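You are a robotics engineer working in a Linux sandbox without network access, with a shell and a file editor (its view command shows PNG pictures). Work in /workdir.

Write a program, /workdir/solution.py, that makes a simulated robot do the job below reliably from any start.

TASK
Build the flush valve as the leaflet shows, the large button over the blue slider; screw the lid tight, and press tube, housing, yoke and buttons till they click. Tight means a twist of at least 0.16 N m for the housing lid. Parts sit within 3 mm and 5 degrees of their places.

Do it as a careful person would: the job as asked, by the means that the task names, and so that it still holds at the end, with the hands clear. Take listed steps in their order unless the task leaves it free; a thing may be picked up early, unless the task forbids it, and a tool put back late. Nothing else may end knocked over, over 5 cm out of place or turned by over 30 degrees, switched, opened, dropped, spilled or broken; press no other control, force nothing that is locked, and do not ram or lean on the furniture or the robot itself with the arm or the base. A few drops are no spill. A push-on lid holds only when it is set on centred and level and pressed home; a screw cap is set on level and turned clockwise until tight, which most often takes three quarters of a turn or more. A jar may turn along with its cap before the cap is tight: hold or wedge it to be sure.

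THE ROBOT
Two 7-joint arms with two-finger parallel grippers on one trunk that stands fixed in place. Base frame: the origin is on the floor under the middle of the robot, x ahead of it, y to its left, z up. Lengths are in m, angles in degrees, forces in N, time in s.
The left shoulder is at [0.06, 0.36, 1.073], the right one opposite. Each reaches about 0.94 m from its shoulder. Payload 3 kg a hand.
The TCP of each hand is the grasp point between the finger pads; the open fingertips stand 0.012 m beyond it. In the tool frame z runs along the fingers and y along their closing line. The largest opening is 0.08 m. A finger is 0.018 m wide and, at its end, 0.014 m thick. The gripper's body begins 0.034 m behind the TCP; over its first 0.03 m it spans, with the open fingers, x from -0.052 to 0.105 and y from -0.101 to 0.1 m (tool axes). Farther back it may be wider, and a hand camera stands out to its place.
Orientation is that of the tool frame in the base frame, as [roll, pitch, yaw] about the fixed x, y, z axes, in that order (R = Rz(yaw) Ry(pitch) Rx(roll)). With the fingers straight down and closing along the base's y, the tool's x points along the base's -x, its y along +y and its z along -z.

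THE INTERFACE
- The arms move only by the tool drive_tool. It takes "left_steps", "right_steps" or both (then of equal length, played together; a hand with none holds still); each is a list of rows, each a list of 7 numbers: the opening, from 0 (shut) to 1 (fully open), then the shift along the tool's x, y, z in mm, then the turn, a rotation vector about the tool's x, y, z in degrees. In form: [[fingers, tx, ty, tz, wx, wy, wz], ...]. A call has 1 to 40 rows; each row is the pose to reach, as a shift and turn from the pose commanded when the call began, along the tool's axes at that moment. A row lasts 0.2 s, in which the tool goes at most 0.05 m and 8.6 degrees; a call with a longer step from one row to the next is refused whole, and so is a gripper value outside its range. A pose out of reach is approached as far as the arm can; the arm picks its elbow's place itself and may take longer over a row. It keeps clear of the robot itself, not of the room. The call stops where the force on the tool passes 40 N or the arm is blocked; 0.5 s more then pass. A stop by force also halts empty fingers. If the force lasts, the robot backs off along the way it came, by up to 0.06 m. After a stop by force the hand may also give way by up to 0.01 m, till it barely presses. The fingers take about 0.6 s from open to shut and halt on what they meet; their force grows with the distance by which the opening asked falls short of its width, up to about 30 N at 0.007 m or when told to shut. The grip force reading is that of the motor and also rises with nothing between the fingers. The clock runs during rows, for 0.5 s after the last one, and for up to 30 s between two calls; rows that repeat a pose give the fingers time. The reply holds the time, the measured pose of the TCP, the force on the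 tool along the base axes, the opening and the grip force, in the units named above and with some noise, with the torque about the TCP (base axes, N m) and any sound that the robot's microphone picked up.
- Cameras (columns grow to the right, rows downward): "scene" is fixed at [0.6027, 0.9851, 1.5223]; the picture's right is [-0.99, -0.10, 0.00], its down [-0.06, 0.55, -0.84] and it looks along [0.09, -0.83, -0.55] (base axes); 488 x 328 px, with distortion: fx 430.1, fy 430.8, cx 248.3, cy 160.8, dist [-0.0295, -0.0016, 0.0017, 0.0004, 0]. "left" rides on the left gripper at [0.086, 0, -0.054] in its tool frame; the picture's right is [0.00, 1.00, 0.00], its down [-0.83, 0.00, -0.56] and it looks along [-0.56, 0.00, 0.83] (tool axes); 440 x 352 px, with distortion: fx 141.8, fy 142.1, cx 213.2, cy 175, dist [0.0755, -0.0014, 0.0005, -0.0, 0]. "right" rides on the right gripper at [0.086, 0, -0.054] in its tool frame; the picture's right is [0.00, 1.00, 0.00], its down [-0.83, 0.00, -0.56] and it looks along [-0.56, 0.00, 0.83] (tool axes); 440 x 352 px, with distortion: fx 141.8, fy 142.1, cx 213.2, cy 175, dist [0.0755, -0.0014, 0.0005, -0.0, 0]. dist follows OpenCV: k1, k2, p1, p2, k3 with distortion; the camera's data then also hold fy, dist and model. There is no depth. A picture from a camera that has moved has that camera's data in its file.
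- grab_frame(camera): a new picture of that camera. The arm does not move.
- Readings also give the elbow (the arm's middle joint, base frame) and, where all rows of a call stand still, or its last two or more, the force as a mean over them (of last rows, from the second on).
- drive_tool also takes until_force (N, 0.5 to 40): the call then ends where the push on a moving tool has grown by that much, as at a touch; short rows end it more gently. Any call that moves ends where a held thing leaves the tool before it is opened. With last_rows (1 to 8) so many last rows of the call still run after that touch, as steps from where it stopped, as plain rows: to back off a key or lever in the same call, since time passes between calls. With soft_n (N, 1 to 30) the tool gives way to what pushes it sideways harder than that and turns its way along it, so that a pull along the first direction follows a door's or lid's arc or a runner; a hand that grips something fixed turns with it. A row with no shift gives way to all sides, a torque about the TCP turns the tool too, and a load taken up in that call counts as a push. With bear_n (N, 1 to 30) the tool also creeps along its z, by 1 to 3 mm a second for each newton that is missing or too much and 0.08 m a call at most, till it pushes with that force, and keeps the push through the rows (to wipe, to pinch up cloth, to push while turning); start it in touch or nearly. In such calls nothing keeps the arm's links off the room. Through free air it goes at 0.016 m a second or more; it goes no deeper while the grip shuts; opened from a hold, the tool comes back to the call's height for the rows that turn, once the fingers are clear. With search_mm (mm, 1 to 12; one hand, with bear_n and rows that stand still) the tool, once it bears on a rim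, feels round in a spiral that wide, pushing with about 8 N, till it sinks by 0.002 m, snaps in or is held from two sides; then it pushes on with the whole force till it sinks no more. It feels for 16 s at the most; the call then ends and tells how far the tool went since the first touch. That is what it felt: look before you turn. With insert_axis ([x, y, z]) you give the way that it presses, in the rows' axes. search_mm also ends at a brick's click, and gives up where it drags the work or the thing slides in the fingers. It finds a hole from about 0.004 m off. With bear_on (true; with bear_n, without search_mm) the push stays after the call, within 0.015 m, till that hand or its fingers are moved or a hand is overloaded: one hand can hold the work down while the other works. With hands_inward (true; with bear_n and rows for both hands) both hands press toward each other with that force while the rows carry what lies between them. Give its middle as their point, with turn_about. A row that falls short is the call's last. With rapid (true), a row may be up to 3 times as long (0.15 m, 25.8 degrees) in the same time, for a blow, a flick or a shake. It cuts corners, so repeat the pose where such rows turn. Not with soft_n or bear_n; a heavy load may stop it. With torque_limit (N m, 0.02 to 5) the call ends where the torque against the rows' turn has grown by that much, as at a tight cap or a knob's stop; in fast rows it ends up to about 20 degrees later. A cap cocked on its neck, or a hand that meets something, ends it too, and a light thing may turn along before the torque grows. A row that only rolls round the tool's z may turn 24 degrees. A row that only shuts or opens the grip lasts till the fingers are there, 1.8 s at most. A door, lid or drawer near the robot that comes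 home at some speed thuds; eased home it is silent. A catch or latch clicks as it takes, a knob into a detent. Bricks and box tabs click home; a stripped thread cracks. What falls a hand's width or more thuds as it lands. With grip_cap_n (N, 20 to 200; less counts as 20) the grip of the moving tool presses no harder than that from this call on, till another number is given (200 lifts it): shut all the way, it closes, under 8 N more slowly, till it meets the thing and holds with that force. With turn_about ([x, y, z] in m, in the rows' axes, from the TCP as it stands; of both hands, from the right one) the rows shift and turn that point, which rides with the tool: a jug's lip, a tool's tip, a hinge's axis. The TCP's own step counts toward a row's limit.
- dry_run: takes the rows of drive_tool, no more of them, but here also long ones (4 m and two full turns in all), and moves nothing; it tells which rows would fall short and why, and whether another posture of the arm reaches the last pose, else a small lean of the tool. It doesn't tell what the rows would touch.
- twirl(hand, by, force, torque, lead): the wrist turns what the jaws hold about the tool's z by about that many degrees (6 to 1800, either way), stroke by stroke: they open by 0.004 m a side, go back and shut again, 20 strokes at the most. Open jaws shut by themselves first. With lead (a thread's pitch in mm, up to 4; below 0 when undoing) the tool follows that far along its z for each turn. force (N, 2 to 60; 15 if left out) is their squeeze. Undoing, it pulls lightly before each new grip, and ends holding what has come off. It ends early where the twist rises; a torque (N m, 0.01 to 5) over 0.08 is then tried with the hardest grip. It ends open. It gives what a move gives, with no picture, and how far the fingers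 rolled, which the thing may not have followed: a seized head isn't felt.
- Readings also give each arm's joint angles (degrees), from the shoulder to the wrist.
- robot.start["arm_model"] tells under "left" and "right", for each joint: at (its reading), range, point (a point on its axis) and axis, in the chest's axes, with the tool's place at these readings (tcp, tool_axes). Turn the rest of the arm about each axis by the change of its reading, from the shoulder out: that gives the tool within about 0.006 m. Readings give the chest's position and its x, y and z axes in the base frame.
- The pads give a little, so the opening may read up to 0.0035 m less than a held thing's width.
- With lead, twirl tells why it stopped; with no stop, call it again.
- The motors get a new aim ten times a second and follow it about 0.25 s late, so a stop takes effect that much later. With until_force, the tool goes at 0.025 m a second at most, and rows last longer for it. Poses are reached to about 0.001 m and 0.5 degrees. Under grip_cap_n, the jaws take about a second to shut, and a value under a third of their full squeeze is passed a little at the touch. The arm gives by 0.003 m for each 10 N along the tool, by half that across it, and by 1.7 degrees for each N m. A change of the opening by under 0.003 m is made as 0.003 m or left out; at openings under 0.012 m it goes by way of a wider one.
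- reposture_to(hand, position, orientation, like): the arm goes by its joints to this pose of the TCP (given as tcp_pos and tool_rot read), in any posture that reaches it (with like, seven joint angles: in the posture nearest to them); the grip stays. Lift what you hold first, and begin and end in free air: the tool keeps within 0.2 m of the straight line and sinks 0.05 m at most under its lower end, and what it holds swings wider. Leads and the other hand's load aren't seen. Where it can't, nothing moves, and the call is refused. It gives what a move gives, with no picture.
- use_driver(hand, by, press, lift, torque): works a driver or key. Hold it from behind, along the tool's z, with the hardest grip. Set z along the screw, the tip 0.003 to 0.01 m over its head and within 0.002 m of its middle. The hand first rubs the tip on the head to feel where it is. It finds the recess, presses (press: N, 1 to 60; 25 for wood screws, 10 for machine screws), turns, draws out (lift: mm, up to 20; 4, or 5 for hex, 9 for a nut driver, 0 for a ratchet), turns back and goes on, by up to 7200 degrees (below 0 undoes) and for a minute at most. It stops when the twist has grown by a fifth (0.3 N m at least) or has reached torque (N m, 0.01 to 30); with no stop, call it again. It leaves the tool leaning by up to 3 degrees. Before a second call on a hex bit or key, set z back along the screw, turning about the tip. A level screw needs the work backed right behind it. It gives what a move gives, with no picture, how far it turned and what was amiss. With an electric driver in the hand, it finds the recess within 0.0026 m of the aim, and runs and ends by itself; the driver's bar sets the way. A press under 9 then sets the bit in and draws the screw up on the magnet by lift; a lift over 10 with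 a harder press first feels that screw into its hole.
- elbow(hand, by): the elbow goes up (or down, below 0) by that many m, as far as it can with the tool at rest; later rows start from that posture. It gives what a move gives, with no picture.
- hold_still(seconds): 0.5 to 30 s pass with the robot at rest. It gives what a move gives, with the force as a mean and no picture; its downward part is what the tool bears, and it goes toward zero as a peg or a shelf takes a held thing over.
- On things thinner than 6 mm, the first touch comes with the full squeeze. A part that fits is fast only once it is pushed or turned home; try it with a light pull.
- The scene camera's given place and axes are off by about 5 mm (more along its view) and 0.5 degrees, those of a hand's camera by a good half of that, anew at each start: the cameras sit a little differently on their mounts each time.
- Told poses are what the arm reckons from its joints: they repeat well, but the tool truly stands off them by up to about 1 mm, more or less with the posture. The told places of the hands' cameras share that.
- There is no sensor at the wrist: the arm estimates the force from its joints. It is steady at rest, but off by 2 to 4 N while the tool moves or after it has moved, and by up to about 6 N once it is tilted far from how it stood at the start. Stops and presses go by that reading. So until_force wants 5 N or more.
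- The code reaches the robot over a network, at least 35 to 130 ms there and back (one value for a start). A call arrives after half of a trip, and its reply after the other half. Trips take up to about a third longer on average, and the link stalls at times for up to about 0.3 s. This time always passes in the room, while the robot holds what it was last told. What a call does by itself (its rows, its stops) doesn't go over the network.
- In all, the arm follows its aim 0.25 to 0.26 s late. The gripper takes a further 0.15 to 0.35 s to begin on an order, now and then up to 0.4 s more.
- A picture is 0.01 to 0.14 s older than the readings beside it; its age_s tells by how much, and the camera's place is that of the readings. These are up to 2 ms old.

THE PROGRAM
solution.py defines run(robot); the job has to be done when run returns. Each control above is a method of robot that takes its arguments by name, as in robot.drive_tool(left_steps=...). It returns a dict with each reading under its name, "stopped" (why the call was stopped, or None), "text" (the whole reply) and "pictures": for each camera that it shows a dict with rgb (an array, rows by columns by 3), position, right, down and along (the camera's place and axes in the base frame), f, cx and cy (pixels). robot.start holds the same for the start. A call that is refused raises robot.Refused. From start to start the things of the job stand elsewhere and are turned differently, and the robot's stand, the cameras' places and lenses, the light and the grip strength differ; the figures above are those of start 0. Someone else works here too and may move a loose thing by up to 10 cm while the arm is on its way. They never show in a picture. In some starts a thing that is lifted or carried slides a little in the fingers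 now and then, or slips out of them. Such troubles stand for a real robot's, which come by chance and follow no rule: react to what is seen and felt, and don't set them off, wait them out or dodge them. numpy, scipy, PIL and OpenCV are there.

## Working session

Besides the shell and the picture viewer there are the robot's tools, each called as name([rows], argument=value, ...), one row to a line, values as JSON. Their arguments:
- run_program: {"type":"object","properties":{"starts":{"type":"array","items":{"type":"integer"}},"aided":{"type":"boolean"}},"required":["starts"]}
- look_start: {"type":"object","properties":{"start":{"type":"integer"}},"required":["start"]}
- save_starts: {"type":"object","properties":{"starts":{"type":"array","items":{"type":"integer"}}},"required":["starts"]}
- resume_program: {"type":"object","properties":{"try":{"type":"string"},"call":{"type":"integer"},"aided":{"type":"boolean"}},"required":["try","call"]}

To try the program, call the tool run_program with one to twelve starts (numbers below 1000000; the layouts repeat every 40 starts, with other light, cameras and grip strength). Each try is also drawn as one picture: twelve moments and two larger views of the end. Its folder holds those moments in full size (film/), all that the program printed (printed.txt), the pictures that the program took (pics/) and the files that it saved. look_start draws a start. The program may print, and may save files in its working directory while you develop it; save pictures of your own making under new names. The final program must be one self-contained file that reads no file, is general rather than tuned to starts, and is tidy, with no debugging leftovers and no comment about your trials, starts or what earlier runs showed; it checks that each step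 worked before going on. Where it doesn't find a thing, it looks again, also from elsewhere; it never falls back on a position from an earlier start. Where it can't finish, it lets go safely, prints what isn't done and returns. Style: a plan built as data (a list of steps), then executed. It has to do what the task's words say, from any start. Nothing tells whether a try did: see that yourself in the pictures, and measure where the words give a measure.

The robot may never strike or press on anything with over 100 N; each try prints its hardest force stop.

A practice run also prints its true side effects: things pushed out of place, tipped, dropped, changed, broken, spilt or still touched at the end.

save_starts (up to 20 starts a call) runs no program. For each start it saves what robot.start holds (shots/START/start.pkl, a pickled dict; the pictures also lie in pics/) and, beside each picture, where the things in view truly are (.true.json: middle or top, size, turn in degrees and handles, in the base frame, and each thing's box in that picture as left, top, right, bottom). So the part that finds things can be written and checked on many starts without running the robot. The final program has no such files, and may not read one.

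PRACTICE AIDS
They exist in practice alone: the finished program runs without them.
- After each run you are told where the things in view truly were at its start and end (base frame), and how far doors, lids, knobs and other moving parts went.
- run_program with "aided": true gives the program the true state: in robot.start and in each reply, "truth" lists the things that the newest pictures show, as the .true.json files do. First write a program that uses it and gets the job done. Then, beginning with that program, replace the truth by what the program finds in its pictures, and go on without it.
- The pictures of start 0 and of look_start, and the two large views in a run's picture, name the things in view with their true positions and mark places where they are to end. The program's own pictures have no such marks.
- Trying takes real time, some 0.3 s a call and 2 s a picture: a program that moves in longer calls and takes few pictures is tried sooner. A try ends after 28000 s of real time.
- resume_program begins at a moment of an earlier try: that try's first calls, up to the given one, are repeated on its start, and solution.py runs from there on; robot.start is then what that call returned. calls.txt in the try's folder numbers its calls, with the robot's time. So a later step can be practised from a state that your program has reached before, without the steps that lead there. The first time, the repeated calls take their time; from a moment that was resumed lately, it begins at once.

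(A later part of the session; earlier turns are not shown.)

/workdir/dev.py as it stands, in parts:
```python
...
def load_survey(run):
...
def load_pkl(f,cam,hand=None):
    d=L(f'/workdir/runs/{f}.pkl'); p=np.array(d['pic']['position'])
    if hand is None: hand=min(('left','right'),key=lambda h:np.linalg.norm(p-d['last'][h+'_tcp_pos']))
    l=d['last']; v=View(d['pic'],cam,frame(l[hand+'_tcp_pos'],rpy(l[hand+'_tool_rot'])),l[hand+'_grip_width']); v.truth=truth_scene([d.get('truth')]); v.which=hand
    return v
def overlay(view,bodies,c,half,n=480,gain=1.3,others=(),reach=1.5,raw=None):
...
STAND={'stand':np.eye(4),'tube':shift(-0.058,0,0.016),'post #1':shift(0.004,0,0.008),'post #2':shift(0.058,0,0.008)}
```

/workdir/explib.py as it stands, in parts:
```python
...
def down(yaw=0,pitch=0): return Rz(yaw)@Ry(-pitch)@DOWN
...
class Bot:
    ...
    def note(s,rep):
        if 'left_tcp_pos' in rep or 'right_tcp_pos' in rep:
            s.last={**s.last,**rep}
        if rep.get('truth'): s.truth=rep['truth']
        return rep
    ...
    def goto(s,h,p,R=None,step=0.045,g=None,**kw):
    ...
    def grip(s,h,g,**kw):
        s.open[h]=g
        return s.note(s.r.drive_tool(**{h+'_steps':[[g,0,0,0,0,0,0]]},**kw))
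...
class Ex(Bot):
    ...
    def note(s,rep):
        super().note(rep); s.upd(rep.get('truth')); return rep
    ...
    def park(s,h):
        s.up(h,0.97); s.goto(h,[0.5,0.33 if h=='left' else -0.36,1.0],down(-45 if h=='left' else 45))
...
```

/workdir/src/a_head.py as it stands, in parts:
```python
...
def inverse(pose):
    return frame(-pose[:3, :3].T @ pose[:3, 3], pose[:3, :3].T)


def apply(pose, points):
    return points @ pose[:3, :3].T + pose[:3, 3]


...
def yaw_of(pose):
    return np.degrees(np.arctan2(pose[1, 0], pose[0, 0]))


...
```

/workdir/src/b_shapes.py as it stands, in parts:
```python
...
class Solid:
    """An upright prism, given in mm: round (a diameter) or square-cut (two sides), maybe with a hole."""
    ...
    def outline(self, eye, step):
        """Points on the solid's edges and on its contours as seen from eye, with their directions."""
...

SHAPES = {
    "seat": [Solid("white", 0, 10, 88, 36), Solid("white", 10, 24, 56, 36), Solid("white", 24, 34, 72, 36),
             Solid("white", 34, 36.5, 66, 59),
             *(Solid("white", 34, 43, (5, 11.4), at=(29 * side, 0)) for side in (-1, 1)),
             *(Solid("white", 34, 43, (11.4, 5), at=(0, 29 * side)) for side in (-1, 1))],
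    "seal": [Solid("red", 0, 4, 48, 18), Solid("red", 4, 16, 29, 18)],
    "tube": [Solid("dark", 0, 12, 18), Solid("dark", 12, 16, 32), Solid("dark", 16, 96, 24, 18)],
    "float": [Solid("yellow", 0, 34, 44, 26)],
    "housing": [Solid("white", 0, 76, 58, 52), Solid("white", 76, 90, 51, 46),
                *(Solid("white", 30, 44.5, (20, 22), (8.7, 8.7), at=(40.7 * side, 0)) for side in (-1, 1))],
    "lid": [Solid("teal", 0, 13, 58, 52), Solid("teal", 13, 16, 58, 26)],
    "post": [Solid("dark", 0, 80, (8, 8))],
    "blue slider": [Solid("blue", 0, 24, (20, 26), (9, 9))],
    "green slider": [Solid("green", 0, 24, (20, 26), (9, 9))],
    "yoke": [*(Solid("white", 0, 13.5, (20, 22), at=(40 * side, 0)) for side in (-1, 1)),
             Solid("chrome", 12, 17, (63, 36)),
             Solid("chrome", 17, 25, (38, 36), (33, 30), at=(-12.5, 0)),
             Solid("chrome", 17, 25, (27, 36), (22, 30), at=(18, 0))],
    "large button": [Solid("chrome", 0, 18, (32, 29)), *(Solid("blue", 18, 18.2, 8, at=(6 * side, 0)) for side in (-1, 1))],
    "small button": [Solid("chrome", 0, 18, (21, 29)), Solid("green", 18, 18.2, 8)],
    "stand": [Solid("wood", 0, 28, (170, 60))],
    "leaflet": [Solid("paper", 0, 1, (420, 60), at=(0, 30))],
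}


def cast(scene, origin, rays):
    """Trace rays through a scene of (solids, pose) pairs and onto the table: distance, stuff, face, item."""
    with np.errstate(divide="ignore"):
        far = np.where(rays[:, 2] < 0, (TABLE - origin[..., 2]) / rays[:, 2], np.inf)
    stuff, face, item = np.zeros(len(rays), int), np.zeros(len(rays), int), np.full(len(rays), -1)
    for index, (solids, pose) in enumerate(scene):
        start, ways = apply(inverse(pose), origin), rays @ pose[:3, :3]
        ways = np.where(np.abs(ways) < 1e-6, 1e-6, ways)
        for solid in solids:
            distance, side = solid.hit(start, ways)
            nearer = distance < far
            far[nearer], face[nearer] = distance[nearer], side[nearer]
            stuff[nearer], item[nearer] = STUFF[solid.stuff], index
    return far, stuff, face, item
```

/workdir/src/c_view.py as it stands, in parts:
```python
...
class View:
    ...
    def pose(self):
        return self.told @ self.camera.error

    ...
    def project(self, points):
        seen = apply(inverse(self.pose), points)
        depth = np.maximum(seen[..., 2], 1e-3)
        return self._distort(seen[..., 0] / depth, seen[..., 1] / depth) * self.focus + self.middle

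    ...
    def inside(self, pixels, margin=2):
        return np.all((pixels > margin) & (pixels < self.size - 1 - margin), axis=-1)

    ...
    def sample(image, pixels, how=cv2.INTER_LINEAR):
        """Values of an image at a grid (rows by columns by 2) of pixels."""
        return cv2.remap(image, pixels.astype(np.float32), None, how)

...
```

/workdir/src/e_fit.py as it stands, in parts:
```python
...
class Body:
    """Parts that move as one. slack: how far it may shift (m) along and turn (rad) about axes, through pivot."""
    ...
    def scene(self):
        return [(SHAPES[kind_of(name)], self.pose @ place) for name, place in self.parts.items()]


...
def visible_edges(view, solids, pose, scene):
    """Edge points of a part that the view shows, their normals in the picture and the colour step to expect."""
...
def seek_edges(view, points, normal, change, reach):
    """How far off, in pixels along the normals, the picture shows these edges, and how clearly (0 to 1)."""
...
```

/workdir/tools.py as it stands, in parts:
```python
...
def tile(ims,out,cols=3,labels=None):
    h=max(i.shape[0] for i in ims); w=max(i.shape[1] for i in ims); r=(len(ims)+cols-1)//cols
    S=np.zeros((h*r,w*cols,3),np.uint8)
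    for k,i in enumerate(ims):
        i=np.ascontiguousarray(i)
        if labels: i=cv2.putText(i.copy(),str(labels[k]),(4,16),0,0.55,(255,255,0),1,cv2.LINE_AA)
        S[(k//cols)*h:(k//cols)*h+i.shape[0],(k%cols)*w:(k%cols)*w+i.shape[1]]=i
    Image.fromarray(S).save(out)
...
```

```bash
cd /workdir && ls runs/004_start5/*.pkl runs/005_start4/*.pkl | sed 's/.*\///' | tr '\n' ' '; cat > t4.py <<'EOF'
from dev import *
import sys
def setup(run,start):
    views,T=load_survey(f'017_start{start}')
    B={n:Body(STAND if n=='stand' else {n:np.eye(4)},T[n][0].copy()) for n in T if n not in('post','tube','leaflet')}
    fit(views,list(B.values()),calibrate=True)
    cams={'left':views[0].camera,'right':views[-1].camera}
    def get(pat):
        out=[]
        for f in sorted(glob.glob(f'runs/{run}/{pat}.pkl')):
            v=load_pkl(f[5:-4],None); v.camera=cams[v.which]; v.name=f.split('/')[-1][:-4]; out.append(v)
        return out
    return B,get,cams
if __name__=='__main__':
    B,get,cams=setup('004_start5',5); ims=[];labs=[]
    for pat,n,h in (('seat_*','seat',0.055),('hous_*','housing',0.065)):
        V=get(pat); b=B[n]; fit(V,[b]); print(n,b.pose[:3,3],yaw_of(b.pose),b.support)
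        for v in V[:6]: ims.append(overlay(v,[b],b.pose[:3,3]+[0,0,0.025 if n=='seat' else 0.05],h)); labs.append(v.name)
    tile(ims,'tmp/a.png',4,labs)
EOF
python3 t4.py
```

```text
hous_-180_0.pkl hous_-180_50.pkl hous_-90_0.pkl hous_-90_50.pkl hous_0_0.pkl hous_0_50.pkl large_180_0.pkl large_180_45.pkl large_90_0.pkl large_90_45.pkl lid_-180_0.pkl seat_-60_0.pkl seat_-60_45.pkl seat_0_0.pkl seat_0_45.pkl seat_180_0.pkl seat_180_45.pkl seat_90_0.pkl seat_90_45.pkl slider_0_0.pkl slider_0_45.pkl small_0_0.pkl small_0_45.pkl yoke_0_0.pkl yoke_0_45.pkl yoke_180_0.pkl yoke_180_45.pkl yoke_90_0.pkl yoke_90_45.pkl float_0_30.pkl float_0_70.pkl float_0_own.pkl float_70_30.pkl float_70_70.pkl float_70_own.pkl float_above.pkl float_around.pkl float_held.pkl housing_0_30.pkl housing_0_70.pkl housing_0_own.pkl housing_70_30.pkl housing_70_70.pkl housing_70_own.pkl housing_above.pkl housing_around.pkl housing_held.pkl lid_0_30.pkl lid_0_70.pkl lid_0_own.pkl lid_70_30.pkl lid_70_70.pkl lid_70_own.pkl lid_above.pkl lid_around.pkl lid_held.pkl post_-70_30.pkl post_-70_70.pkl post_-70_own.pkl post_0_30.pkl post_0_70.pkl post_0_own.pkl post_above.pkl post_around.pkl post_held.pkl seal_0_30.pkl seal_0_70.pkl seal_0_own.pkl seal_70_30.pkl seal_70_70.pkl seal_70_own.pkl seal_above.pkl seal_around.pkl seal_held.pkl tube_-70_30.pkl tube_-70_70.pkl tube_-70_own.pkl tube_0_30.pkl tube_0_70.pkl tube_0_own.pkl tube_above.pkl tube_around.pkl tube_held.pkl yoke_-70_30.pkl yoke_-70_70.pkl yoke_-70_own.pkl yoke_0_30.pkl yoke_0_70.pkl yoke_0_own.pkl yoke_above.pkl yoke_around.pkl yoke_held.pkl seat [ 0.72351108 -0.06511389  0.74      ] -110.28267586073731 {'seat': np.float64(0.42299948693761824)}
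housing [0.69952962 0.14391331 0.74      ] -72.48168445305545 {'housing': np.float64(0.39138892363207795)}
```

View /workdir/tmp/a.png

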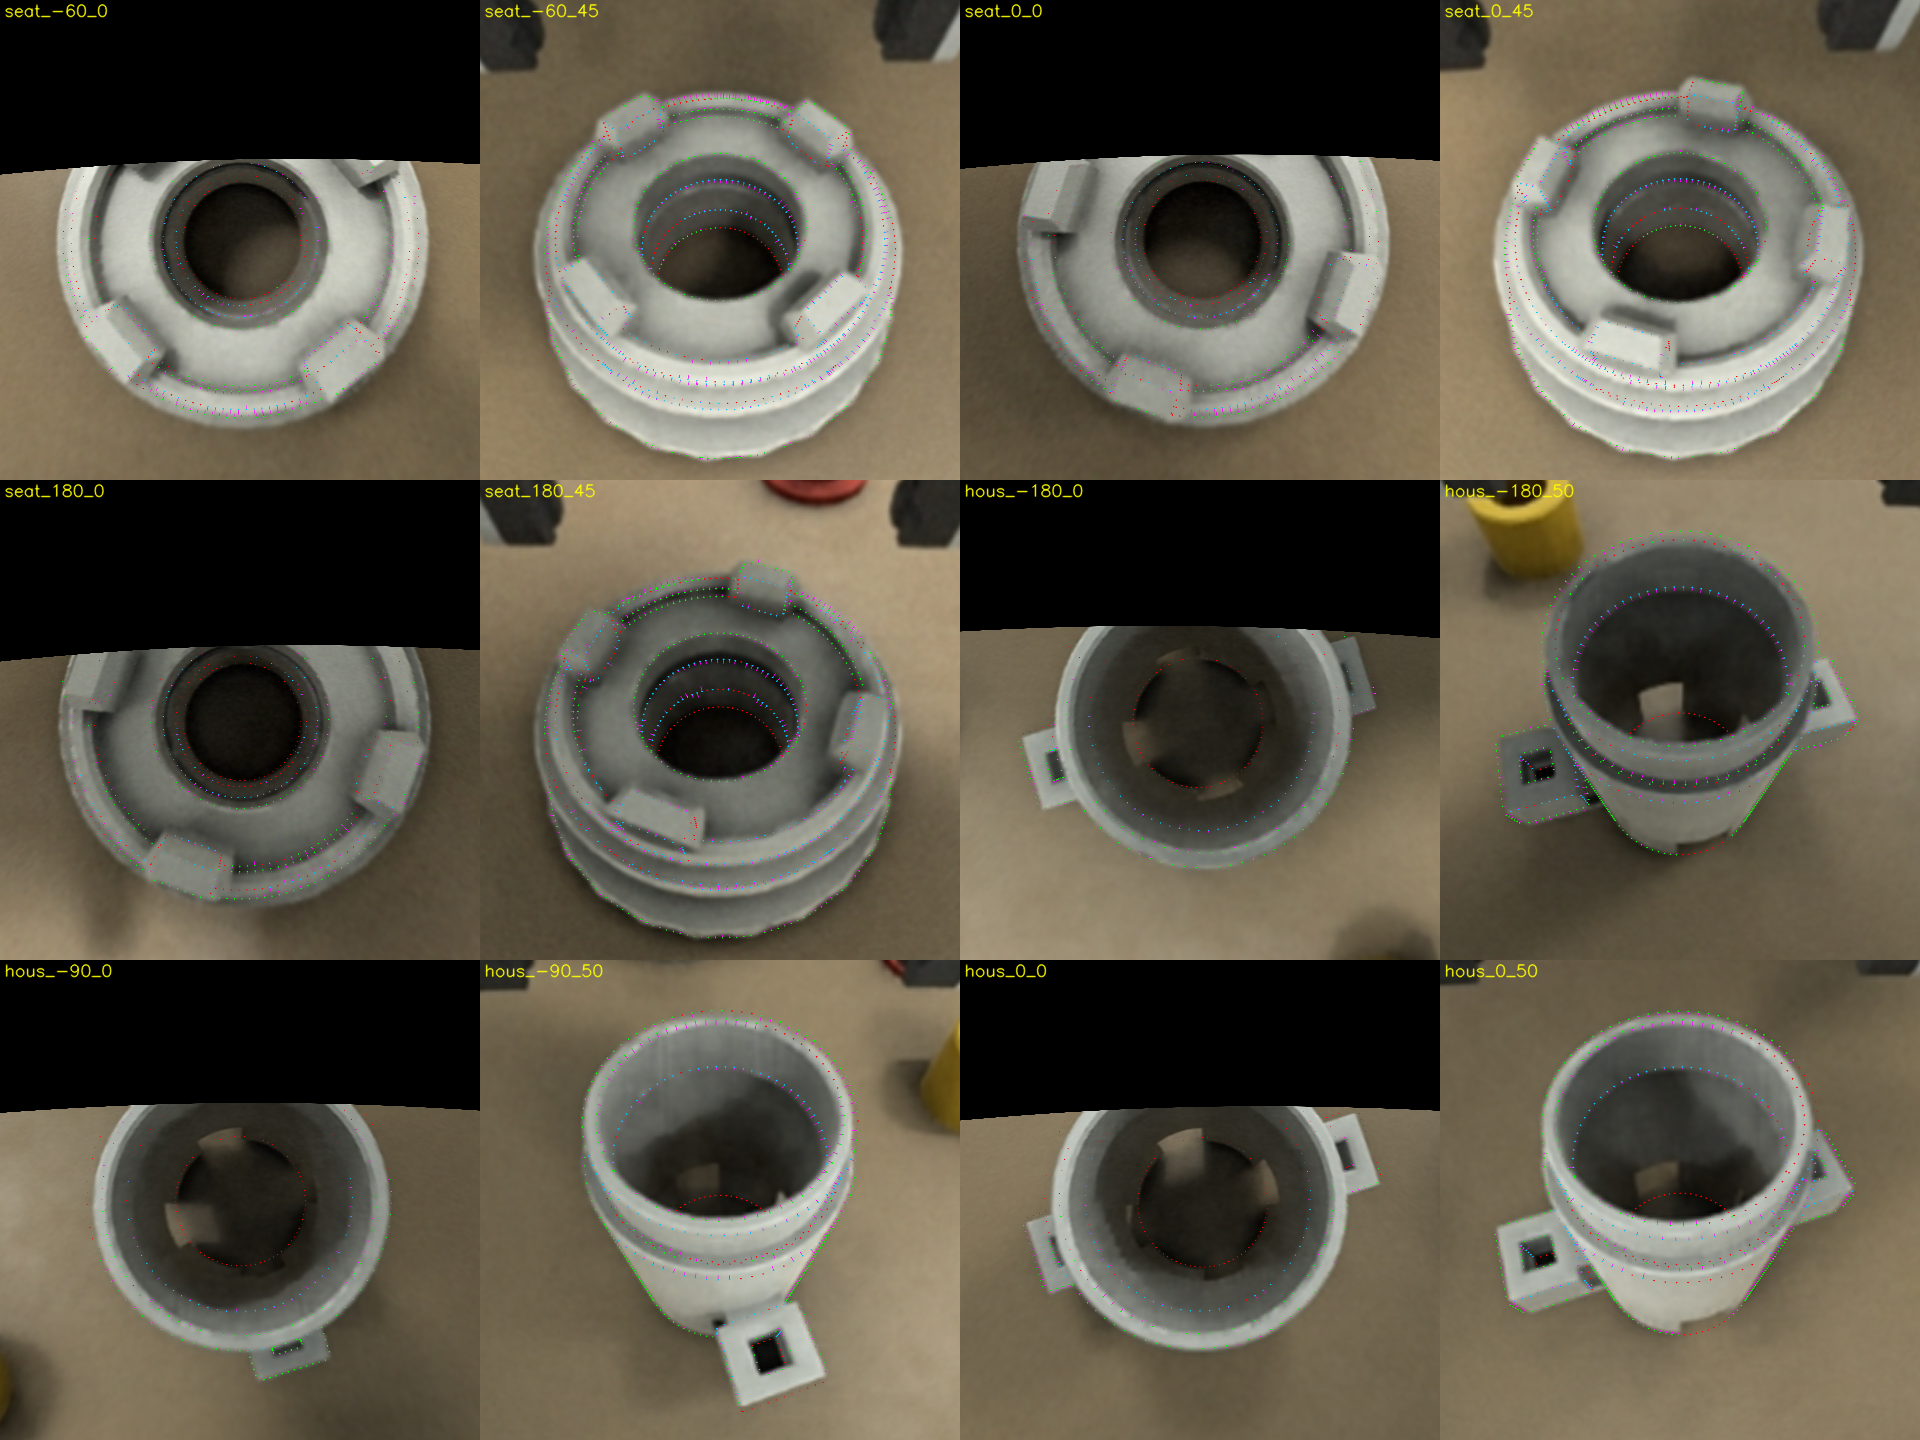

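```bash
cd /workdir && cat > t5.py <<'EOF'
from t4 import *
B,get,cams=setup('005_start4',4); ims=[];labs=[]
for n,h,zc in (('tube',0.06,0.045),('seal',0.035,0.008),('yoke',0.06,0.012),('lid',0.04,0.008),('float',0.035,0.017)):
    V=[v for v in get(n+'_*0_*') if n in v.truth]
    for v in V:
        if not v.name.endswith(('0_70','_0_own','70_30')): continue
        b=Body({n:np.eye(4)},v.truth[n][0].copy(),(0.002,0.002,0.002,0.03,0.03,0.05)); fit([v],[b])
        ims.append(overlay(v,[b],apply(b.pose,Z*zc),h)); labs.append(v.name)
tile(ims[:20],'tmp/a.png',4,labs)
EOF
python3 t5.py; python3 -c "
from PIL import Image
im=Image.open('/workdir/tmp/a.png'); print(im.size)
im.crop((0,0,1920,1440)).save('/workdir/tmp/b.png')"
```

```text
(1920, 2400)
```

View /workdir/tmp/b.png

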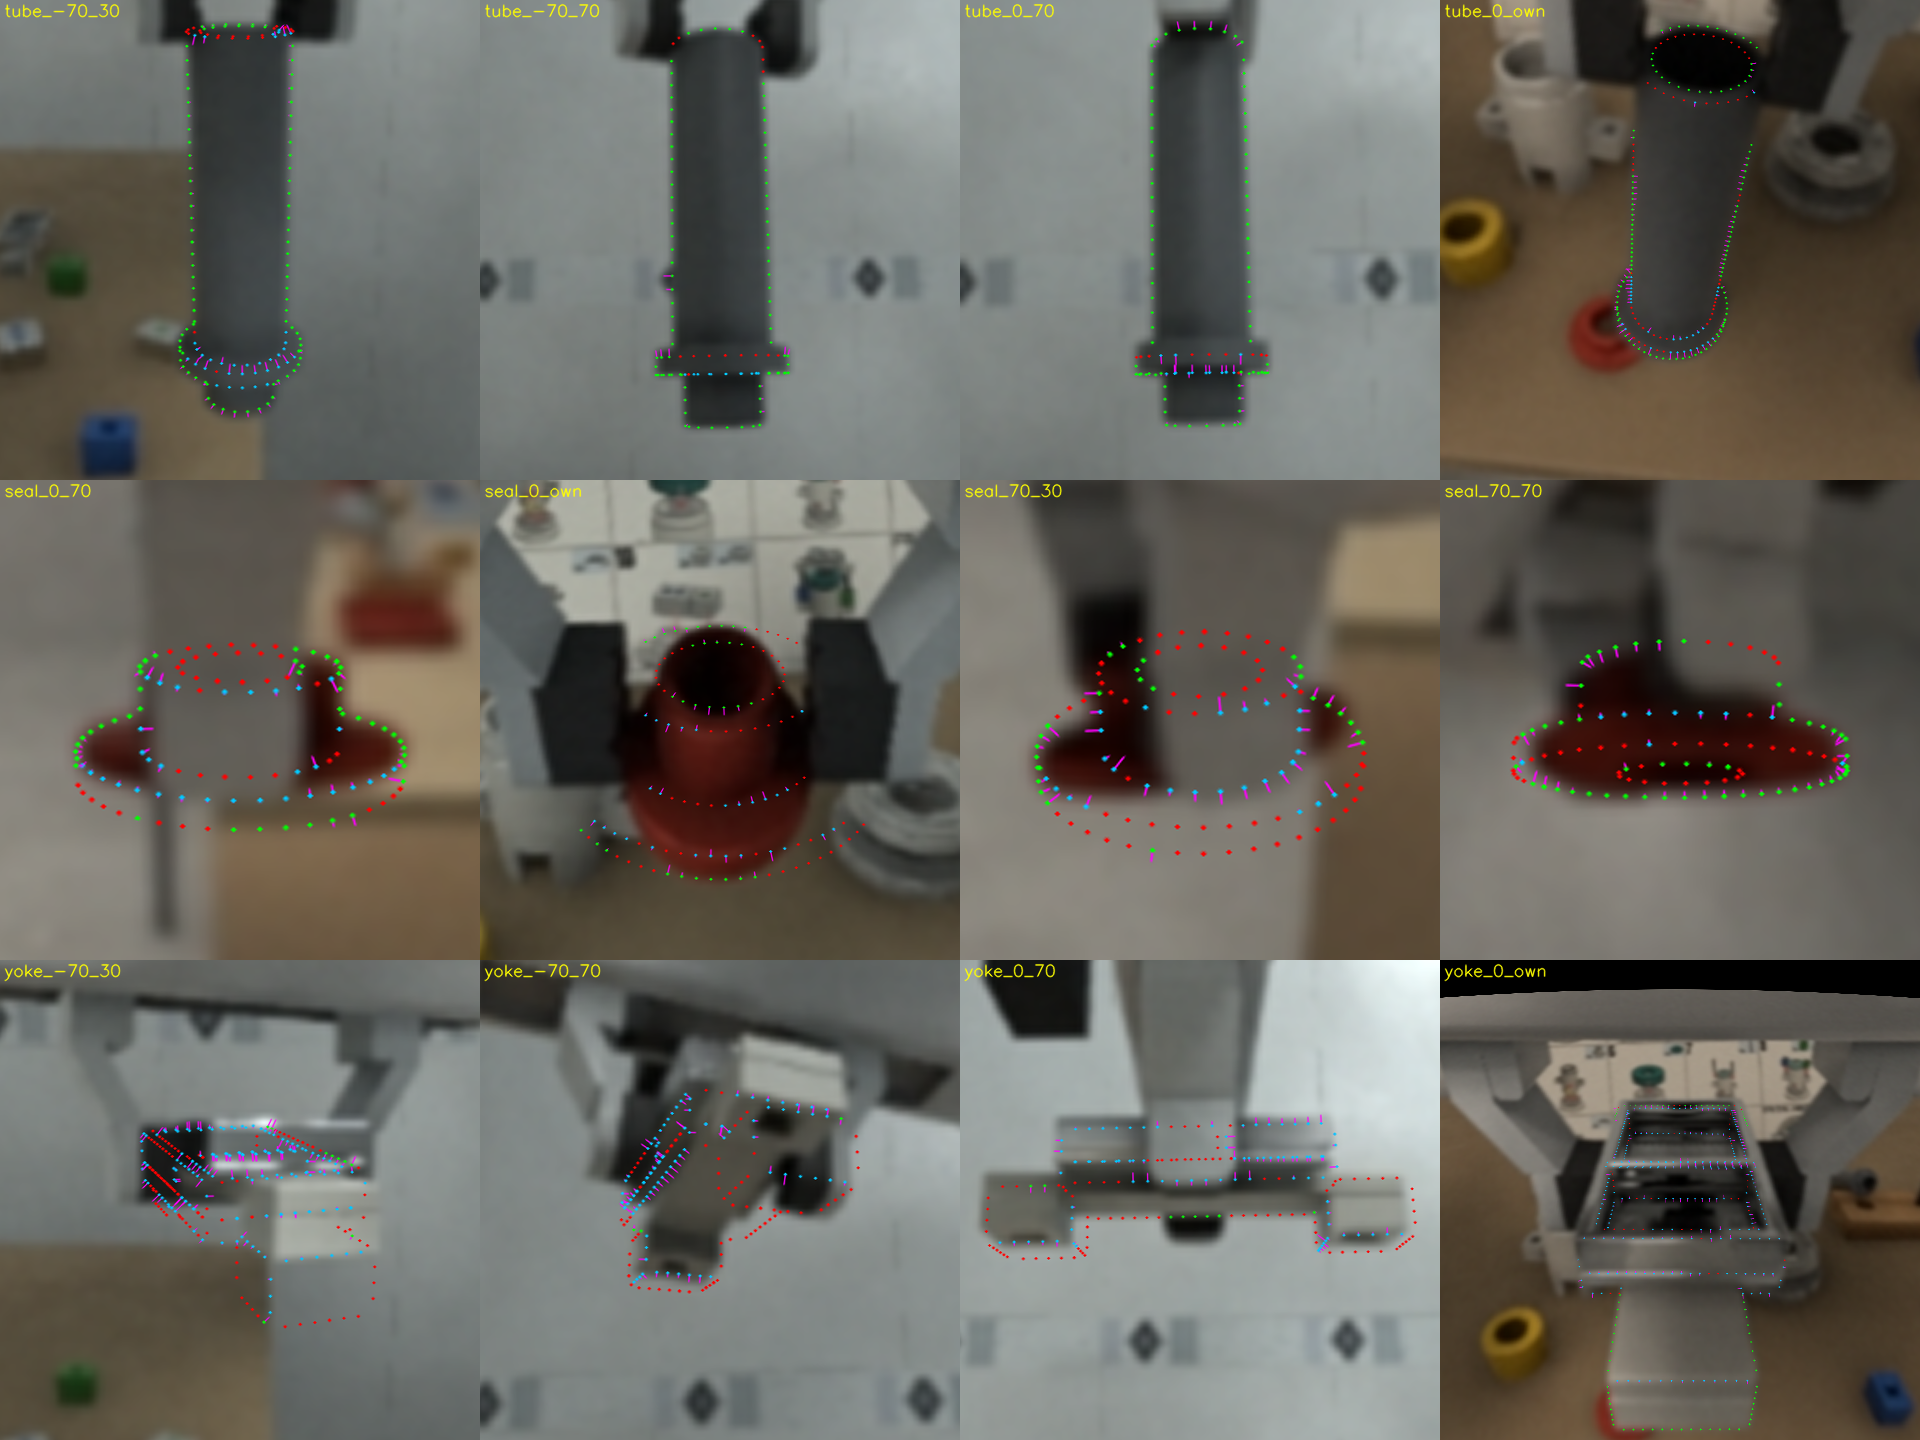

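```bash
cd /workdir && cat > dims.py <<'EOF'
from t4 import *
import sys
S=Solid
def models(p):
    g=lambda k:p[k]
    return {
 "seat":[S("white",0,g('s_h0'),g('s_d0')),S("white",g('s_z1'),g('s_z2'),g('s_d1'),g('s_bore')),S("white",g('s_z2'),g('s_z3'),g('s_d2'),g('s_d3')),
    *(S("white",g('s_z2'),g('s_zt'),(g('s_tr'),g('s_tw')),at=(g('s_ta')*k,0)) for k in(-1,1)),*(S("white",g('s_z2'),g('s_zt'),(g('s_tw'),g('s_tr')),at=(0,g('s_ta')*k)) for k in(-1,1)),S("white",g('s_h0'),g('s_z1'),g('s_dn'),g('s_bore'))],
 "seal":[S("red",0,g('e_h'),g('e_d0'),g('e_hole')),S("red",g('e_h'),g('e_top'),g('e_d1'),g('e_hole'))],
 "tube":[S("dark",0,12,g('t_stem')),S("dark",12,g('t_z'),g('t_col')),S("dark",g('t_z'),96,g('t_d'),g('t_hole'))],
 "float":[S("yellow",0,g('f_h'),g('f_d'),g('f_hole'))],
 "housing":[S("white",0,g('h_z'),g('h_d'),g('h_in')),*(S("white",g('h_l0'),g('h_l1'),(g('h_lx'),g('h_ly')),(g('h_hole'),g('h_hole')),at=(g('h_at')*k,0)) for k in(-1,1)),S("white",g('h_z'),g('h_top'),g('h_nd'),g('h_nin'))],
 "lid":[S("teal",0,g('l_z'),g('l_d'),52),S("teal",g('l_z'),g('l_top'),g('l_d'),g('l_hole'))],
 "post":[S("dark",0,g('p_h'),(g('p_w'),g('p_w')))],
 **{c+" slider":[S(c,0,g('d_h'),(g('d_x'),g('d_y')),(g('d_hole'),g('d_hole')))] for c in('blue','green')},
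 "yoke":[*(S("white",0,g('y_z0'),(g('y_fx'),g('y_w')),at=((g('y_l')-g('y_fx'))/2*k,0)) for k in(-1,1)),S("white",g('y_z0'),g('y_z1'),(g('y_l'),g('y_w'))),
    S("chrome",g('y_z1'),17,(g('y_x1')-g('y_x0'),g('y_fw')),at=((g('y_x1')+g('y_x0'))/2,0)),
    S("chrome",17,g('y_top'),(2*(g('y_a')-g('y_x0')),g('y_fw')),(g('y_ax'),g('y_py')),at=(g('y_a'),0)),S("chrome",17,g('y_top'),(2*(g('y_x1')-g('y_b')),g('y_fw')),(g('y_bx'),g('y_py')),at=(g('y_b'),0))],
 "large button":[S("chrome",0,g('b_h'),(g('b_lx'),g('b_y'))),*(S("blue",g('b_h'),g('b_h')+.2,g('b_dot'),at=(g('b_at')*k,0)) for k in(-1,1))],
 "small button":[S("chrome",0,g('b_h'),(g('b_sx'),g('b_y'))),S("green",g('b_h'),g('b_h')+.2,g('b_gdot'))],
 "stand":[S("wood",0,g('w_h'),(g('w_x'),g('w_y')))]}
P0=dict(s_h0=10,s_d0=88,s_z1=24,s_z2=34,s_d1=72,s_bore=36,s_z3=36.5,s_d2=68,s_d3=59,s_zt=43,s_tr=5,s_tw=11.4,s_ta=29,s_dn=56,
 e_h=4,e_d0=48,e_hole=19,e_top=16,e_d1=29,t_stem=18.5,t_z=18,t_col=32,t_d=24,t_hole=19,f_h=34,f_d=44,f_hole=26,
 h_z=76,h_d=58,h_in=52,h_l0=30,h_l1=44.5,h_lx=20,h_ly=22,h_hole=8.7,h_at=40.7,h_top=89.5,h_nd=50.5,h_nin=45,l_z=12,l_d=58,l_top=16,l_hole=26,p_h=80,p_w=8,
 d_h=24,d_x=20,d_y=26,d_hole=9,y_z0=8,y_fx=20,y_w=22,y_l=100,y_z1=13.5,y_x0=-31.5,y_x1=31.5,y_fw=36,y_top=25,y_a=-12.3,y_b=17.7,y_ax=33,y_bx=22,y_py=30,
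 b_h=18,b_lx=32,b_y=29,b_dot=8,b_at=6,b_sx=21,b_gdot=8,w_h=28,w_x=170,w_y=60)
def dataset():
    D=[]
    for run,start,pats in (('004_start5',5,['*']),('006_start2',2,['*']),('007_start2',2,['*']),('008_start2',2,['asm*','lid_v*']),('014_start2',2,['*']),('015_start2',2,['*']),('016_start2',2,['asm*','large*','small*','yoke*']),('005_start4',4,['*above','*around','*own'])):
        B,get,cams=setup(run,start)
        for v in [v for p in pats for v in get(p)]:
            T=dict(v.truth)
            for P in T.pop('slider',[]):
                u=v.project(apply(P,np.array([[0,0.009,0.024],[0,-0.009,0.024],[0.007,0,0.024],[-0.007,0,0.024]]))); q=v.sample(v.rgb,u[None])[0].mean(0)/v.camera.table
                T.setdefault('blue slider' if q[2]/q[1]>1.15 else 'green slider',[]).append(P)
            items=[(n,P) for n,l in T.items() if n!='leaflet' for P in l]
            for k,(n,P) in enumerate(items):
                c=apply(P,Z*SHAPES[n][-1].z[1]); u=v.project(c)
                if np.linalg.norm(c-v.eye)<0.21 and v.inside(u,20) and u[1]<270 and not (n=='seal' and np.linalg.norm(c-v.tool[:3,3])<0.02) and not(n in('seal','float','tube') and 'housing' in T and np.linalg.norm(T['housing'][0][:2,3]-P[:2,3])<0.01):
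                    D.append([v,n,P.copy(),[i for j,i in enumerate(items) if j!=k and np.linalg.norm(i[1][:2,3]-P[:2,3])<0.12]])
    return D
if __name__=='__main__':
    D=dataset(); import collections; print(collections.Counter(d[1] for d in D))
    p=dict(P0); K=list(p)
    for it,reach in enumerate((3,2.5,2,2,1.5,1.5)):
        SHAPES.update(models(p)); pert=[models({**p,k:p[k]+1e-4}) for k in K]
        H=np.eye(len(K))/1.5**2; g=np.array([(P0[k]-p[k])/1.5**2 for k in K]); sup={}
        for d in D:
            v,n,P,oth=d; others=[(SHAPES[a],Q) for a,Q in oth]
            b=Body({n:np.eye(4)},P,(0.001,0.001,0.0002,0,0,0.02)); fit([v],[b],others,reaches=(3,2) if it==0 else (reach,)); 
            if it<2: d[2]=b.pose
            P=b.pose; sup.setdefault(n,[]).append(b.support[n])
            e=visible_edges(v,SHAPES[n],P,b.scene()+others+[v.hand])
            if e is None or len(e[0])<15: continue
            pts,nor,ch,w=e; off,clear=seek_edges(v,pts,nor,ch,reach)
            dist=np.linalg.norm(P[:3,3]+P[:3,2]*SHAPES[n][-1].z[1]-v.eye); step=np.clip(2.5*dist/v.focus[0],1.5*MM,4*MM); eye=apply(inverse(P),v.eye)
            full=lambda M:apply(P,np.concatenate([s.outline(eye,step)[0] for s in M]))
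            F0=full(SHAPES[n]); from scipy.spatial import cKDTree; idx=cKDTree(F0).query(pts)[1]
            pull=np.einsum("knc,nc->nk",v.project(pts+np.eye(3)[:,None]*1e-5)-v.project(pts),nor)*1e5
            J=np.zeros((len(pts),len(K)))
            pre={'seat':'s','seal':'e','tube':'t','float':'f','housing':'h','lid':'l','post':'p','blue slider':'d','green slider':'d','yoke':'y','large button':'b','small button':'b','stand':'w'}[n]
            for j,k in enumerate(K):
                if k[0]==pre:
                    F=full(pert[j][n])
                    if len(F)==len(F0): J[:,j]=((F-F0)[idx]*pull).sum(1)/1e-4
            A=np.column_stack([pull*[0.001,0.001,0.0002],np.cross(pts-P[:3,3],pull)[:,2]*0.02])
            W=w*clear/(1+(off/(reach/3))**2)
            M=np.linalg.inv((A.T*W)@A+np.eye(4)); JA=(J.T*W)@A
            H+=((J.T*W)@J-JA@M@JA.T)*0.3; g+=((J.T*W)@off-JA@M@((A.T*W)@off))*0.3
        dx=np.linalg.solve(H,g); sd=np.sqrt(np.diag(np.linalg.inv(H)))
        for k,x in zip(K,dx): p[k]+=x*1.3+1e-3*np.random.rand()
        print(it,{n:round(float(np.median(s)),2) for n,s in sup.items()},flush=True)
    print(' '.join(f'{k}={p[k]:.1f}({p[k]-P0[k]:+.1f})' for k in K)); pickle.dump(p,open('tmp/dims.pkl','wb'))
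EOF
time python3 dims.py
```

```text
Counter({'post': 114, 'housing': 74, 'lid': 63, 'green slider': 46, 'seat': 42, 'yoke': 40, 'large button': 36, 'blue slider': 32, 'float': 21, 'small button': 21, 'seal': 18, 'tube': 18, 'stand': 17})
0 {'float': 0.59, 'housing': 0.66, 'lid': 0.56, 'large button': 0.5, 'small button': 0.58, 'blue slider': 0.79, 'seat': 0.62, 'seal': 0.78, 'green slider': 0.84, 'yoke': 0.64, 'post': 0.55, 'tube': 0.7, 'stand': 0.81}
1 {'float': 0.7, 'housing': 0.7, 'lid': 0.58, 'large button': 0.53, 'small button': 0.71, 'blue slider': 0.83, 'seat': 0.7, 'seal': 0.82, 'green slider': 0.85, 'yoke': 0.69, 'post': 0.57, 'tube': 0.72, 'stand': 0.8}
2 {'float': 0.89, 'housing': 0.75, 'lid': 0.67, 'large button': 0.6, 'small button': 0.78, 'blue slider': 0.85, 'seat': 0.71, 'seal': 0.87, 'green slider': 0.87, 'yoke': 0.75, 'post': 0.62, 'tube': 0.72, 'stand': 0.88}
3 {'float': 0.85, 'housing': 0.78, 'lid': 0.66, 'large button': 0.6, 'small button': 0.78, 'blue slider': 0.86, 'seat': 0.68, 'seal': 0.86, 'green slider': 0.87, 'yoke': 0.76, 'post': 0.61, 'tube': 0.72, 'stand': 0.87}
4 {'float': 0.88, 'housing': 0.79, 'lid': 0.65, 'large button': 0.6, 'small button': 0.78, 'blue slider': 0.85, 'seat': 0.69, 'seal': 0.86, 'green slider': 0.87, 'yoke': 0.77, 'post': 0.61, 'tube': 0.72, 'stand': 0.86}
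5 {'float': 0.85, 'housing': 0.79, 'lid': 0.65, 'large button': 0.59, 'small button': 0.79, 'blue slider': 0.85, 'seat': 0.7, 'seal': 0.86, 'green slider': 0.86, 'yoke': 0.75, 'post': 0.6, 'tube': 0.71, 'stand': 0.87}
s_h0=8.8(-1.2) s_d0=89.9(+1.9) s_z1=25.4(+1.4) s_z2=32.3(-1.7) s_d1=75.5(+3.5) s_bore=36.4(+0.4) s_z3=35.6(-0.9) s_d2=69.0(+1.0) s_d3=60.3(+1.3) s_zt=42.0(-1.0) s_tr=5.1(+0.1) s_tw=11.6(+0.2) s_ta=29.4(+0.4) s_dn=55.9(-0.1) e_h=3.2(-0.8) e_d0=48.3(+0.3) e_hole=20.0(+1.0) e_top=14.5(-1.5) e_d1=30.0(+1.0) t_stem=18.5(+0.0) t_z=17.2(-0.8) t_col=32.1(+0.1) t_d=23.3(-0.7) t_hole=18.6(-0.4) f_h=32.6(-1.4) f_d=43.3(-0.7) f_hole=24.9(-1.1) h_z=77.8(+1.8) h_d=57.8(-0.2) h_in=56.0(+4.0) h_l0=26.3(-3.7) h_l1=43.7(-0.8) h_lx=18.8(-1.2) h_ly=21.8(-0.2) h_hole=8.8(+0.1) h_at=40.9(+0.2) h_top=89.3(-0.2) h_nd=50.7(+0.2) h_nin=44.7(-0.3) l_z=11.4(-0.6) l_d=58.8(+0.8) l_top=14.3(-1.7) l_hole=25.8(-0.2) p_h=79.7(-0.3) p_w=7.6(-0.4) d_h=23.5(-0.5) d_x=19.4(-0.6) d_y=25.8(-0.2) d_hole=9.1(+0.1) y_z0=7.9(-0.1) y_fx=20.0(+0.0) y_w=21.8(-0.2) y_l=99.7(-0.3) y_z1=14.0(+0.5) y_x0=-31.5(+0.0) y_x1=31.8(+0.3) y_fw=36.0(-0.0) y_top=24.8(-0.2) y_a=-12.3(-0.0) y_b=18.0(+0.3) y_ax=32.9(-0.1) y_bx=22.3(+0.3) y_py=30.3(+0.3) b_h=17.6(-0.4) b_lx=30.9(-1.1) b_y=28.0(-1.0) b_dot=7.9(-0.1) b_at=6.0(-0.0) b_sx=19.6(-1.4) b_gdot=7.9(-0.1) w_h=27.5(-0.5) w_x=170.4(+0.4) w_y=61.1(+1.1)/workdir/dims.py:35: RuntimeWarning: invalid value encountered in scalar divide
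  T.setdefault('blue slider' if q[2]/q[1]>1.15 else 'green slider',[]).append(P)

real	1m25.116s
user	2m14.849s
sys	0m0.719s
```

```bash
cd /workdir && python3 - <<'EOF'
s=open('src/b_shapes.py').read()
a=s.index('SHAPES = {'); b=s.index('def cast(')
s=s[:a]+'''SHAPES = {
    "seat": [Solid("white", 0, 9, 89), Solid("white", 9, 25.5, 56, 36), Solid("white", 25.5, 32.7, 74.5, 36),
             Solid("white", 32.7, 36, 68.5, 60),
             *(Solid("white", 32.7, 42.5, (5, 11.5), at=(29.2 * side, 0)) for side in (-1, 1)),
             *(Solid("white", 32.7, 42.5, (11.5, 5), at=(0, 29.2 * side)) for side in (-1, 1))],
    "seal": [Solid("red", 0, 3.3, 48, 20), Solid("red", 3.3, 15, 30, 20)],
    "tube": [Solid("dark", 0, 12, 18.5), Solid("dark", 12, 17.5, 32), Solid("dark", 17.5, 96, 23.5, 18.6)],
    "float": [Solid("yellow", 0, 33, 43.4, 25)],
    "housing": [Solid("white", 0, 77.5, 57.8, 53),
                *(Solid("white", 27, 43.7, (19, 21.8), (8.8, 8.8), at=(40.9 * side, 0)) for side in (-1, 1)),
                Solid("white", 77.5, 89.3, 50.7, 44.7)],
    "lid": [Solid("teal", 0, 12, 58.5, 52), Solid("teal", 12, 14.8, 58.5, 25.8)],
    "post": [Solid("dark", 0, 79.8, (7.7, 7.7))],
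    "blue slider": [Solid("blue", 0, 23.6, (19.5, 25.8), (9, 9))],
    "green slider": [Solid("green", 0, 23.6, (19.5, 25.8), (9, 9))],
    "yoke": [*(Solid("white", 0, 8, (20, 21.8), at=(39.9 * side, 0)) for side in (-1, 1)),
             Solid("white", 8, 14, (99.8, 21.8)), Solid("chrome", 14, 17, (63.2, 36)),
             Solid("chrome", 17, 24.8, (38.6, 36), (33, 30.2), at=(-12.3, 0)),
             Solid("chrome", 17, 24.8, (27.6, 36), (22.2, 30.2), at=(17.8, 0))],
    "large button": [Solid("chrome", 0, 17.7, (31.2, 28.2)),
                     *(Solid("blue", 17.7, 17.9, 8, at=(6 * side, 0)) for side in (-1, 1))],
    "small button": [Solid("chrome", 0, 17.7, (20, 28.2)), Solid("green", 17.7, 17.9, 8)],
    "stand": [Solid("wood", 0, 27.6, (170, 60.5))],
    "leaflet": [Solid("paper", 0, 1, (420, 60), at=(0, 30))],
}


'''+s[b:]
open('src/b_shapes.py','w').write(s)
EOF
cat > e13.py <<'EOF'
def run(robot):
    b=Ex(robot); h='right'
    print([ (j['range'],j['at']) for j in robot.start['arm_model']['right']['joints']] if isinstance(robot.start['arm_model']['right'],dict) and 'joints' in robot.start['arm_model']['right'] else robot.start['arm_model'])
    b.park('left')
    r=robot.dry_run(right_steps=[[1,0,0,50,0,0,0],[1,100,0,50,0,0,90]]); print({k:v for k,v in r.items() if k!='pictures'})
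    r=robot.dry_run(right_steps=[[1,0,0,50,0,0,0],[1,-600,0,50,0,0,90],[1,0,0,0,0,0,170],[1,0,0,0,0,0,-170]]); print({k:v for k,v in r.items() if k!='pictures'})
    r=b.grip(h,1); print(list(r)); print(r['text'])
    r=robot.grab_frame(camera='right'); print(list(r))
    rng=np.random.default_rng(0)
    def send(ds,w=(0,0,0)):
        R=b.pose(h)[1]; b.note(robot.drive_tool(right_steps=[[1.0,*map(float,R.T@np.array(d,float)),*map(float,w)] for d in ds]))
    for mode in ('up','diag','dither','plain'):
        for t in range(5):
            p=np.array([0.7,-0.07,0.93])+rng.uniform(-0.04,0.04,3)*[1,1,0.3]; R=down(rng.uniform(0,150))
            b.goto(h,p+[0,0,0.02],R); b.goto(h,p,R); log=[]
            for i in range(3):
                e=(p-b.pose(h)[0])*1000; log.append(e[:2].round(1).tolist())
                w=Rot.from_matrix(b.pose(h)[1].T@R).as_rotvec(degrees=True)
                if mode=='up': send([e*0.7+[0,0,5],e*0.7,e*0.7],w*0.7)
                if mode=='diag': send([e+[-1.5,4,5],e+[-1.5,4,5],e,e],w)
                if mode=='dither': send([e+[0,3,5],e+[0,-2,4],e+[0,1.2,3],e+[0,-0.7,2],e+[0,0,1],e],w)
                if mode=='plain': send([e,e],w)
            e=(p-b.pose(h)[0])*1000; log.append(e[:2].round(1).tolist()); wv=Rot.from_matrix(b.pose(h)[1].T@R).as_rotvec(degrees=True).round(1)
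            send([[0,0,-2],[0,0,-4],[0,0,-6]]); e=(p-b.pose(h)[0])*1000; log.append(e[:2].round(1).tolist())
            b.note(robot.hold_still(seconds=2)); e=(p-b.pose(h)[0])*1000
            print(mode,log,e[:2].round(1),wv)
EOF
cat explib.py e13.py > solution.py
```

```text
(no output)
```

run_program(starts=[2], aided=true)

```text
start 2: the program ran to its end; ended at 222 s after 145 calls; force stops 0; side effects: none; picture: runs/018_start2/film.png
truly, at the start (base frame, m): valve seat middle [0.687, -0.066, 0.761], turned -89.0 degrees; valve seal middle [0.606, 0.05, 0.748], turned -57.0 degrees; ring float middle [0.69, 0.191, 0.757], turned -74.0 degrees; guide post middle [0.788, -0.308, 0.788], turned -102.0 degrees; level slider middle [0.694, -0.166, 0.752], turned -70.0 degrees; guide post middle [0.776, -0.36, 0.788], turned -102.0 degrees; level slider middle [0.609, -0.202, 0.752], turned -71.0 degrees; lift tube middle [0.801, -0.247, 0.804], turned -102.0 degrees; valve housing middle [0.688, 0.056, 0.785], turned -89.0 degrees; housing lid middle [0.808, 0.183, 0.748], turned -110.0 degrees; button yoke middle [0.598, -0.432, 0.752], turned -87.0 degrees; large push button middle [0.772, -0.112, 0.749], turned -67.0 degrees; small push button middle [0.644, -0.325, 0.749], turned -87.0 degrees; post stand middle [0.789, -0.304, 0.754], turned -102.0 degrees
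truly, at the end (base frame, m): valve seat middle [0.687, -0.066, 0.761], turned -89.0 degrees; valve seal middle [0.606, 0.05, 0.748], turned -57.0 degrees; ring float middle [0.69, 0.191, 0.757], turned -74.0 degrees; guide post middle [0.788, -0.308, 0.788], turned -102.0 degrees; level slider middle [0.694, -0.166, 0.752], turned -70.0 degrees; guide post middle [0.776, -0.36, 0.788], turned -102.0 degrees; level slider middle [0.609, -0.202, 0.752], turned -71.0 degrees; lift tube middle [0.801, -0.247, 0.804], turned -102.0 degrees; valve housing middle [0.688, 0.056, 0.785], turned -89.0 degrees; housing lid middle [0.808, 0.183, 0.748], turned -110.0 degrees; large push button middle [0.772, -0.112, 0.749], turned -67.0 degrees; small push button middle [0.644, -0.325, 0.749], turned -87.0 degrees; valve leaflet middle [1.004, -0.039, 0.873], turned -83.0 degrees; post stand middle [0.789, -0.304, 0.754], turned -102.0 degrees
[179.9, -0.1, 179.8]
right_wrist_force: [-0.8, -0.6, 0.4]
right_mean force: [-0.89, -0.6, 0.31]
right_wrist_torque: [0.01, -0.07, 0.02]
right_grip_width: 0.0801
right_grip_force: 0.1
right_joint angles: [-5.3, -4.5, 1.1, 136.3, 0.3, 48.3, -4.2]
right_elbow: [0.1171, -0.364, 1.395]
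right joints allow a turn about the tool's z of: [120.0, -200.0]
chest position: [0.0002, -0.0001, 1.0731]
chest axes: [[1.0, 0.0, 0.0], [0.0, 1.0, 0.0], [0.0, 0.0, 1.0]]
['stopped', 'text', 'taken', 'truth', 'pictures']
up [[-0.0, 0.5], [-0.3, 0.1], [0.7, -0.7], [-0.5, -0.3], [-0.4, -0.1]] [-0.5 -0.2] [-0.1  0.1  0. ]
up [[0.5, 0.1], [0.7, -0.3], [-0.5, 0.1], [0.5, -0.1], [0.7, -0.2]] [ 0.7 -0.2] [ 0.3 -0.2  0.4]
up [[0.1, -0.3], [0.1, -0.2], [0.2, -0.2], [-0.7, 0.2], [-0.0, 0.3]] [-0.   0.3] [-0.1 -0.  -0. ]
up [[-0.0, -0.5], [0.2, 0.2], [-0.3, -0.1], [-0.3, -0.3], [-0.5, -0.2]] [-0.5 -0.2] [-0.2  0.2 -0. ]
up [[0.1, -0.1], [0.3, -0.2], [0.3, -0.5], [-0.5, -0.2], [-0.4, 0.3]] [-0.3  0.3] [-0.3 -0.1 -0. ]
diag [[-0.4, 0.2], [-0.2, -0.3], [0.4, -0.1], [0.1, 0.2], [0.1, -0.2]] [ 0.1 -0.1] [-0.2  0.2  0.1]
diag [[-0.6, 0.1], [-0.2, 0.3], [-0.1, 0.4], [-0.3, -1.0], [0.0, -0.4]] [ 0.1 -0.6] [-0.1  0.2 -0.1]
diag [[0.1, -0.5], [-0.2, 0.2], [0.3, 0.0], [0.1, 0.5], [0.1, 0.1]] [0.1 0.2] [-0.3  0.1  0.1]
diag [[-0.2, 0.0], [-0.1, -0.2], [-0.2, 0.0], [-0.2, -0.3], [-0.2, -0.5]] [-0.2 -0.5] [0.1 0.3 0.2]
diag [[-0.2, -0.1], [-0.0, 0.2], [-0.3, -0.1], [-0.0, -0.1], [-0.0, -0.3]] [-0.  -0.3] [-0.2 -0.  -0.1]
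dither [[-0.3, 0.4], [0.1, 0.1], [-0.4, -0.2], [-0.1, -0.3], [-0.1, -0.3]] [-0.2 -0.2] [ 0.1 -0.3  0. ]
dither [[0.1, -0.1], [-0.2, -0.3], [-0.3, 0.4], [0.2, 0.1], [-0.1, -0.3]] [-0.2 -0.2] [-0.3 -0.1  0. ]
dither [[0.2, 0.0], [0.0, 0.3], [-0.3, 0.1], [-0.2, 0.0], [-0.5, -0.2]] [-0.5 -0.2] [0.  0.1 0.1]
dither [[0.0, -0.6], [-0.3, -0.0], [0.1, 0.1], [0.2, 0.3], [0.2, 0.4]] [0.1 0.4] [ 0.2 -0.1 -0.1]
dither [[-1.0, 0.6], [0.2, -0.3], [0.1, 0.3], [-0.8, -0.7], [-0.9, -0.4]] [-0.8 -0.5] [-0.4  0.3 -0.1]
plain [[-0.1, -0.7], [-0.4, 0.7], [0.5, -0.4], [0.5, -0.4], [-0.3, 0.2]] [-0. -0.] [-0.   0.1 -0.2]
plain [[1.4, -0.4], [-0.8, 0.6], [0.3, -0.0], [0.2, -0.2], [-0.1, -0.0]] [-0.1 -0. ] [ 0.3 -0.2  0.2]
plain [[0.4, 0.5], [0.1, -0.3], [0.1, -0.5], [-0.4, 0.0], [-0.5, 0.0]] [-0.6  0. ] [0.1 0.2 0. ]
plain [[0.1, 0.3], [0.0, 0.4], [-0.3, -0.6], [0.0, 0.4], [0.0, 0.6]] [0.  0.6] [-0.1 -0.1 -0.1]
plain [[-0.1, 0.3], [0.1, -0.1], [0.1, -0.1], [0.0, -0.1], [-0.1, 0.3]] [-0.1  0.3] [ 0.4  0.1 -0. ]
```

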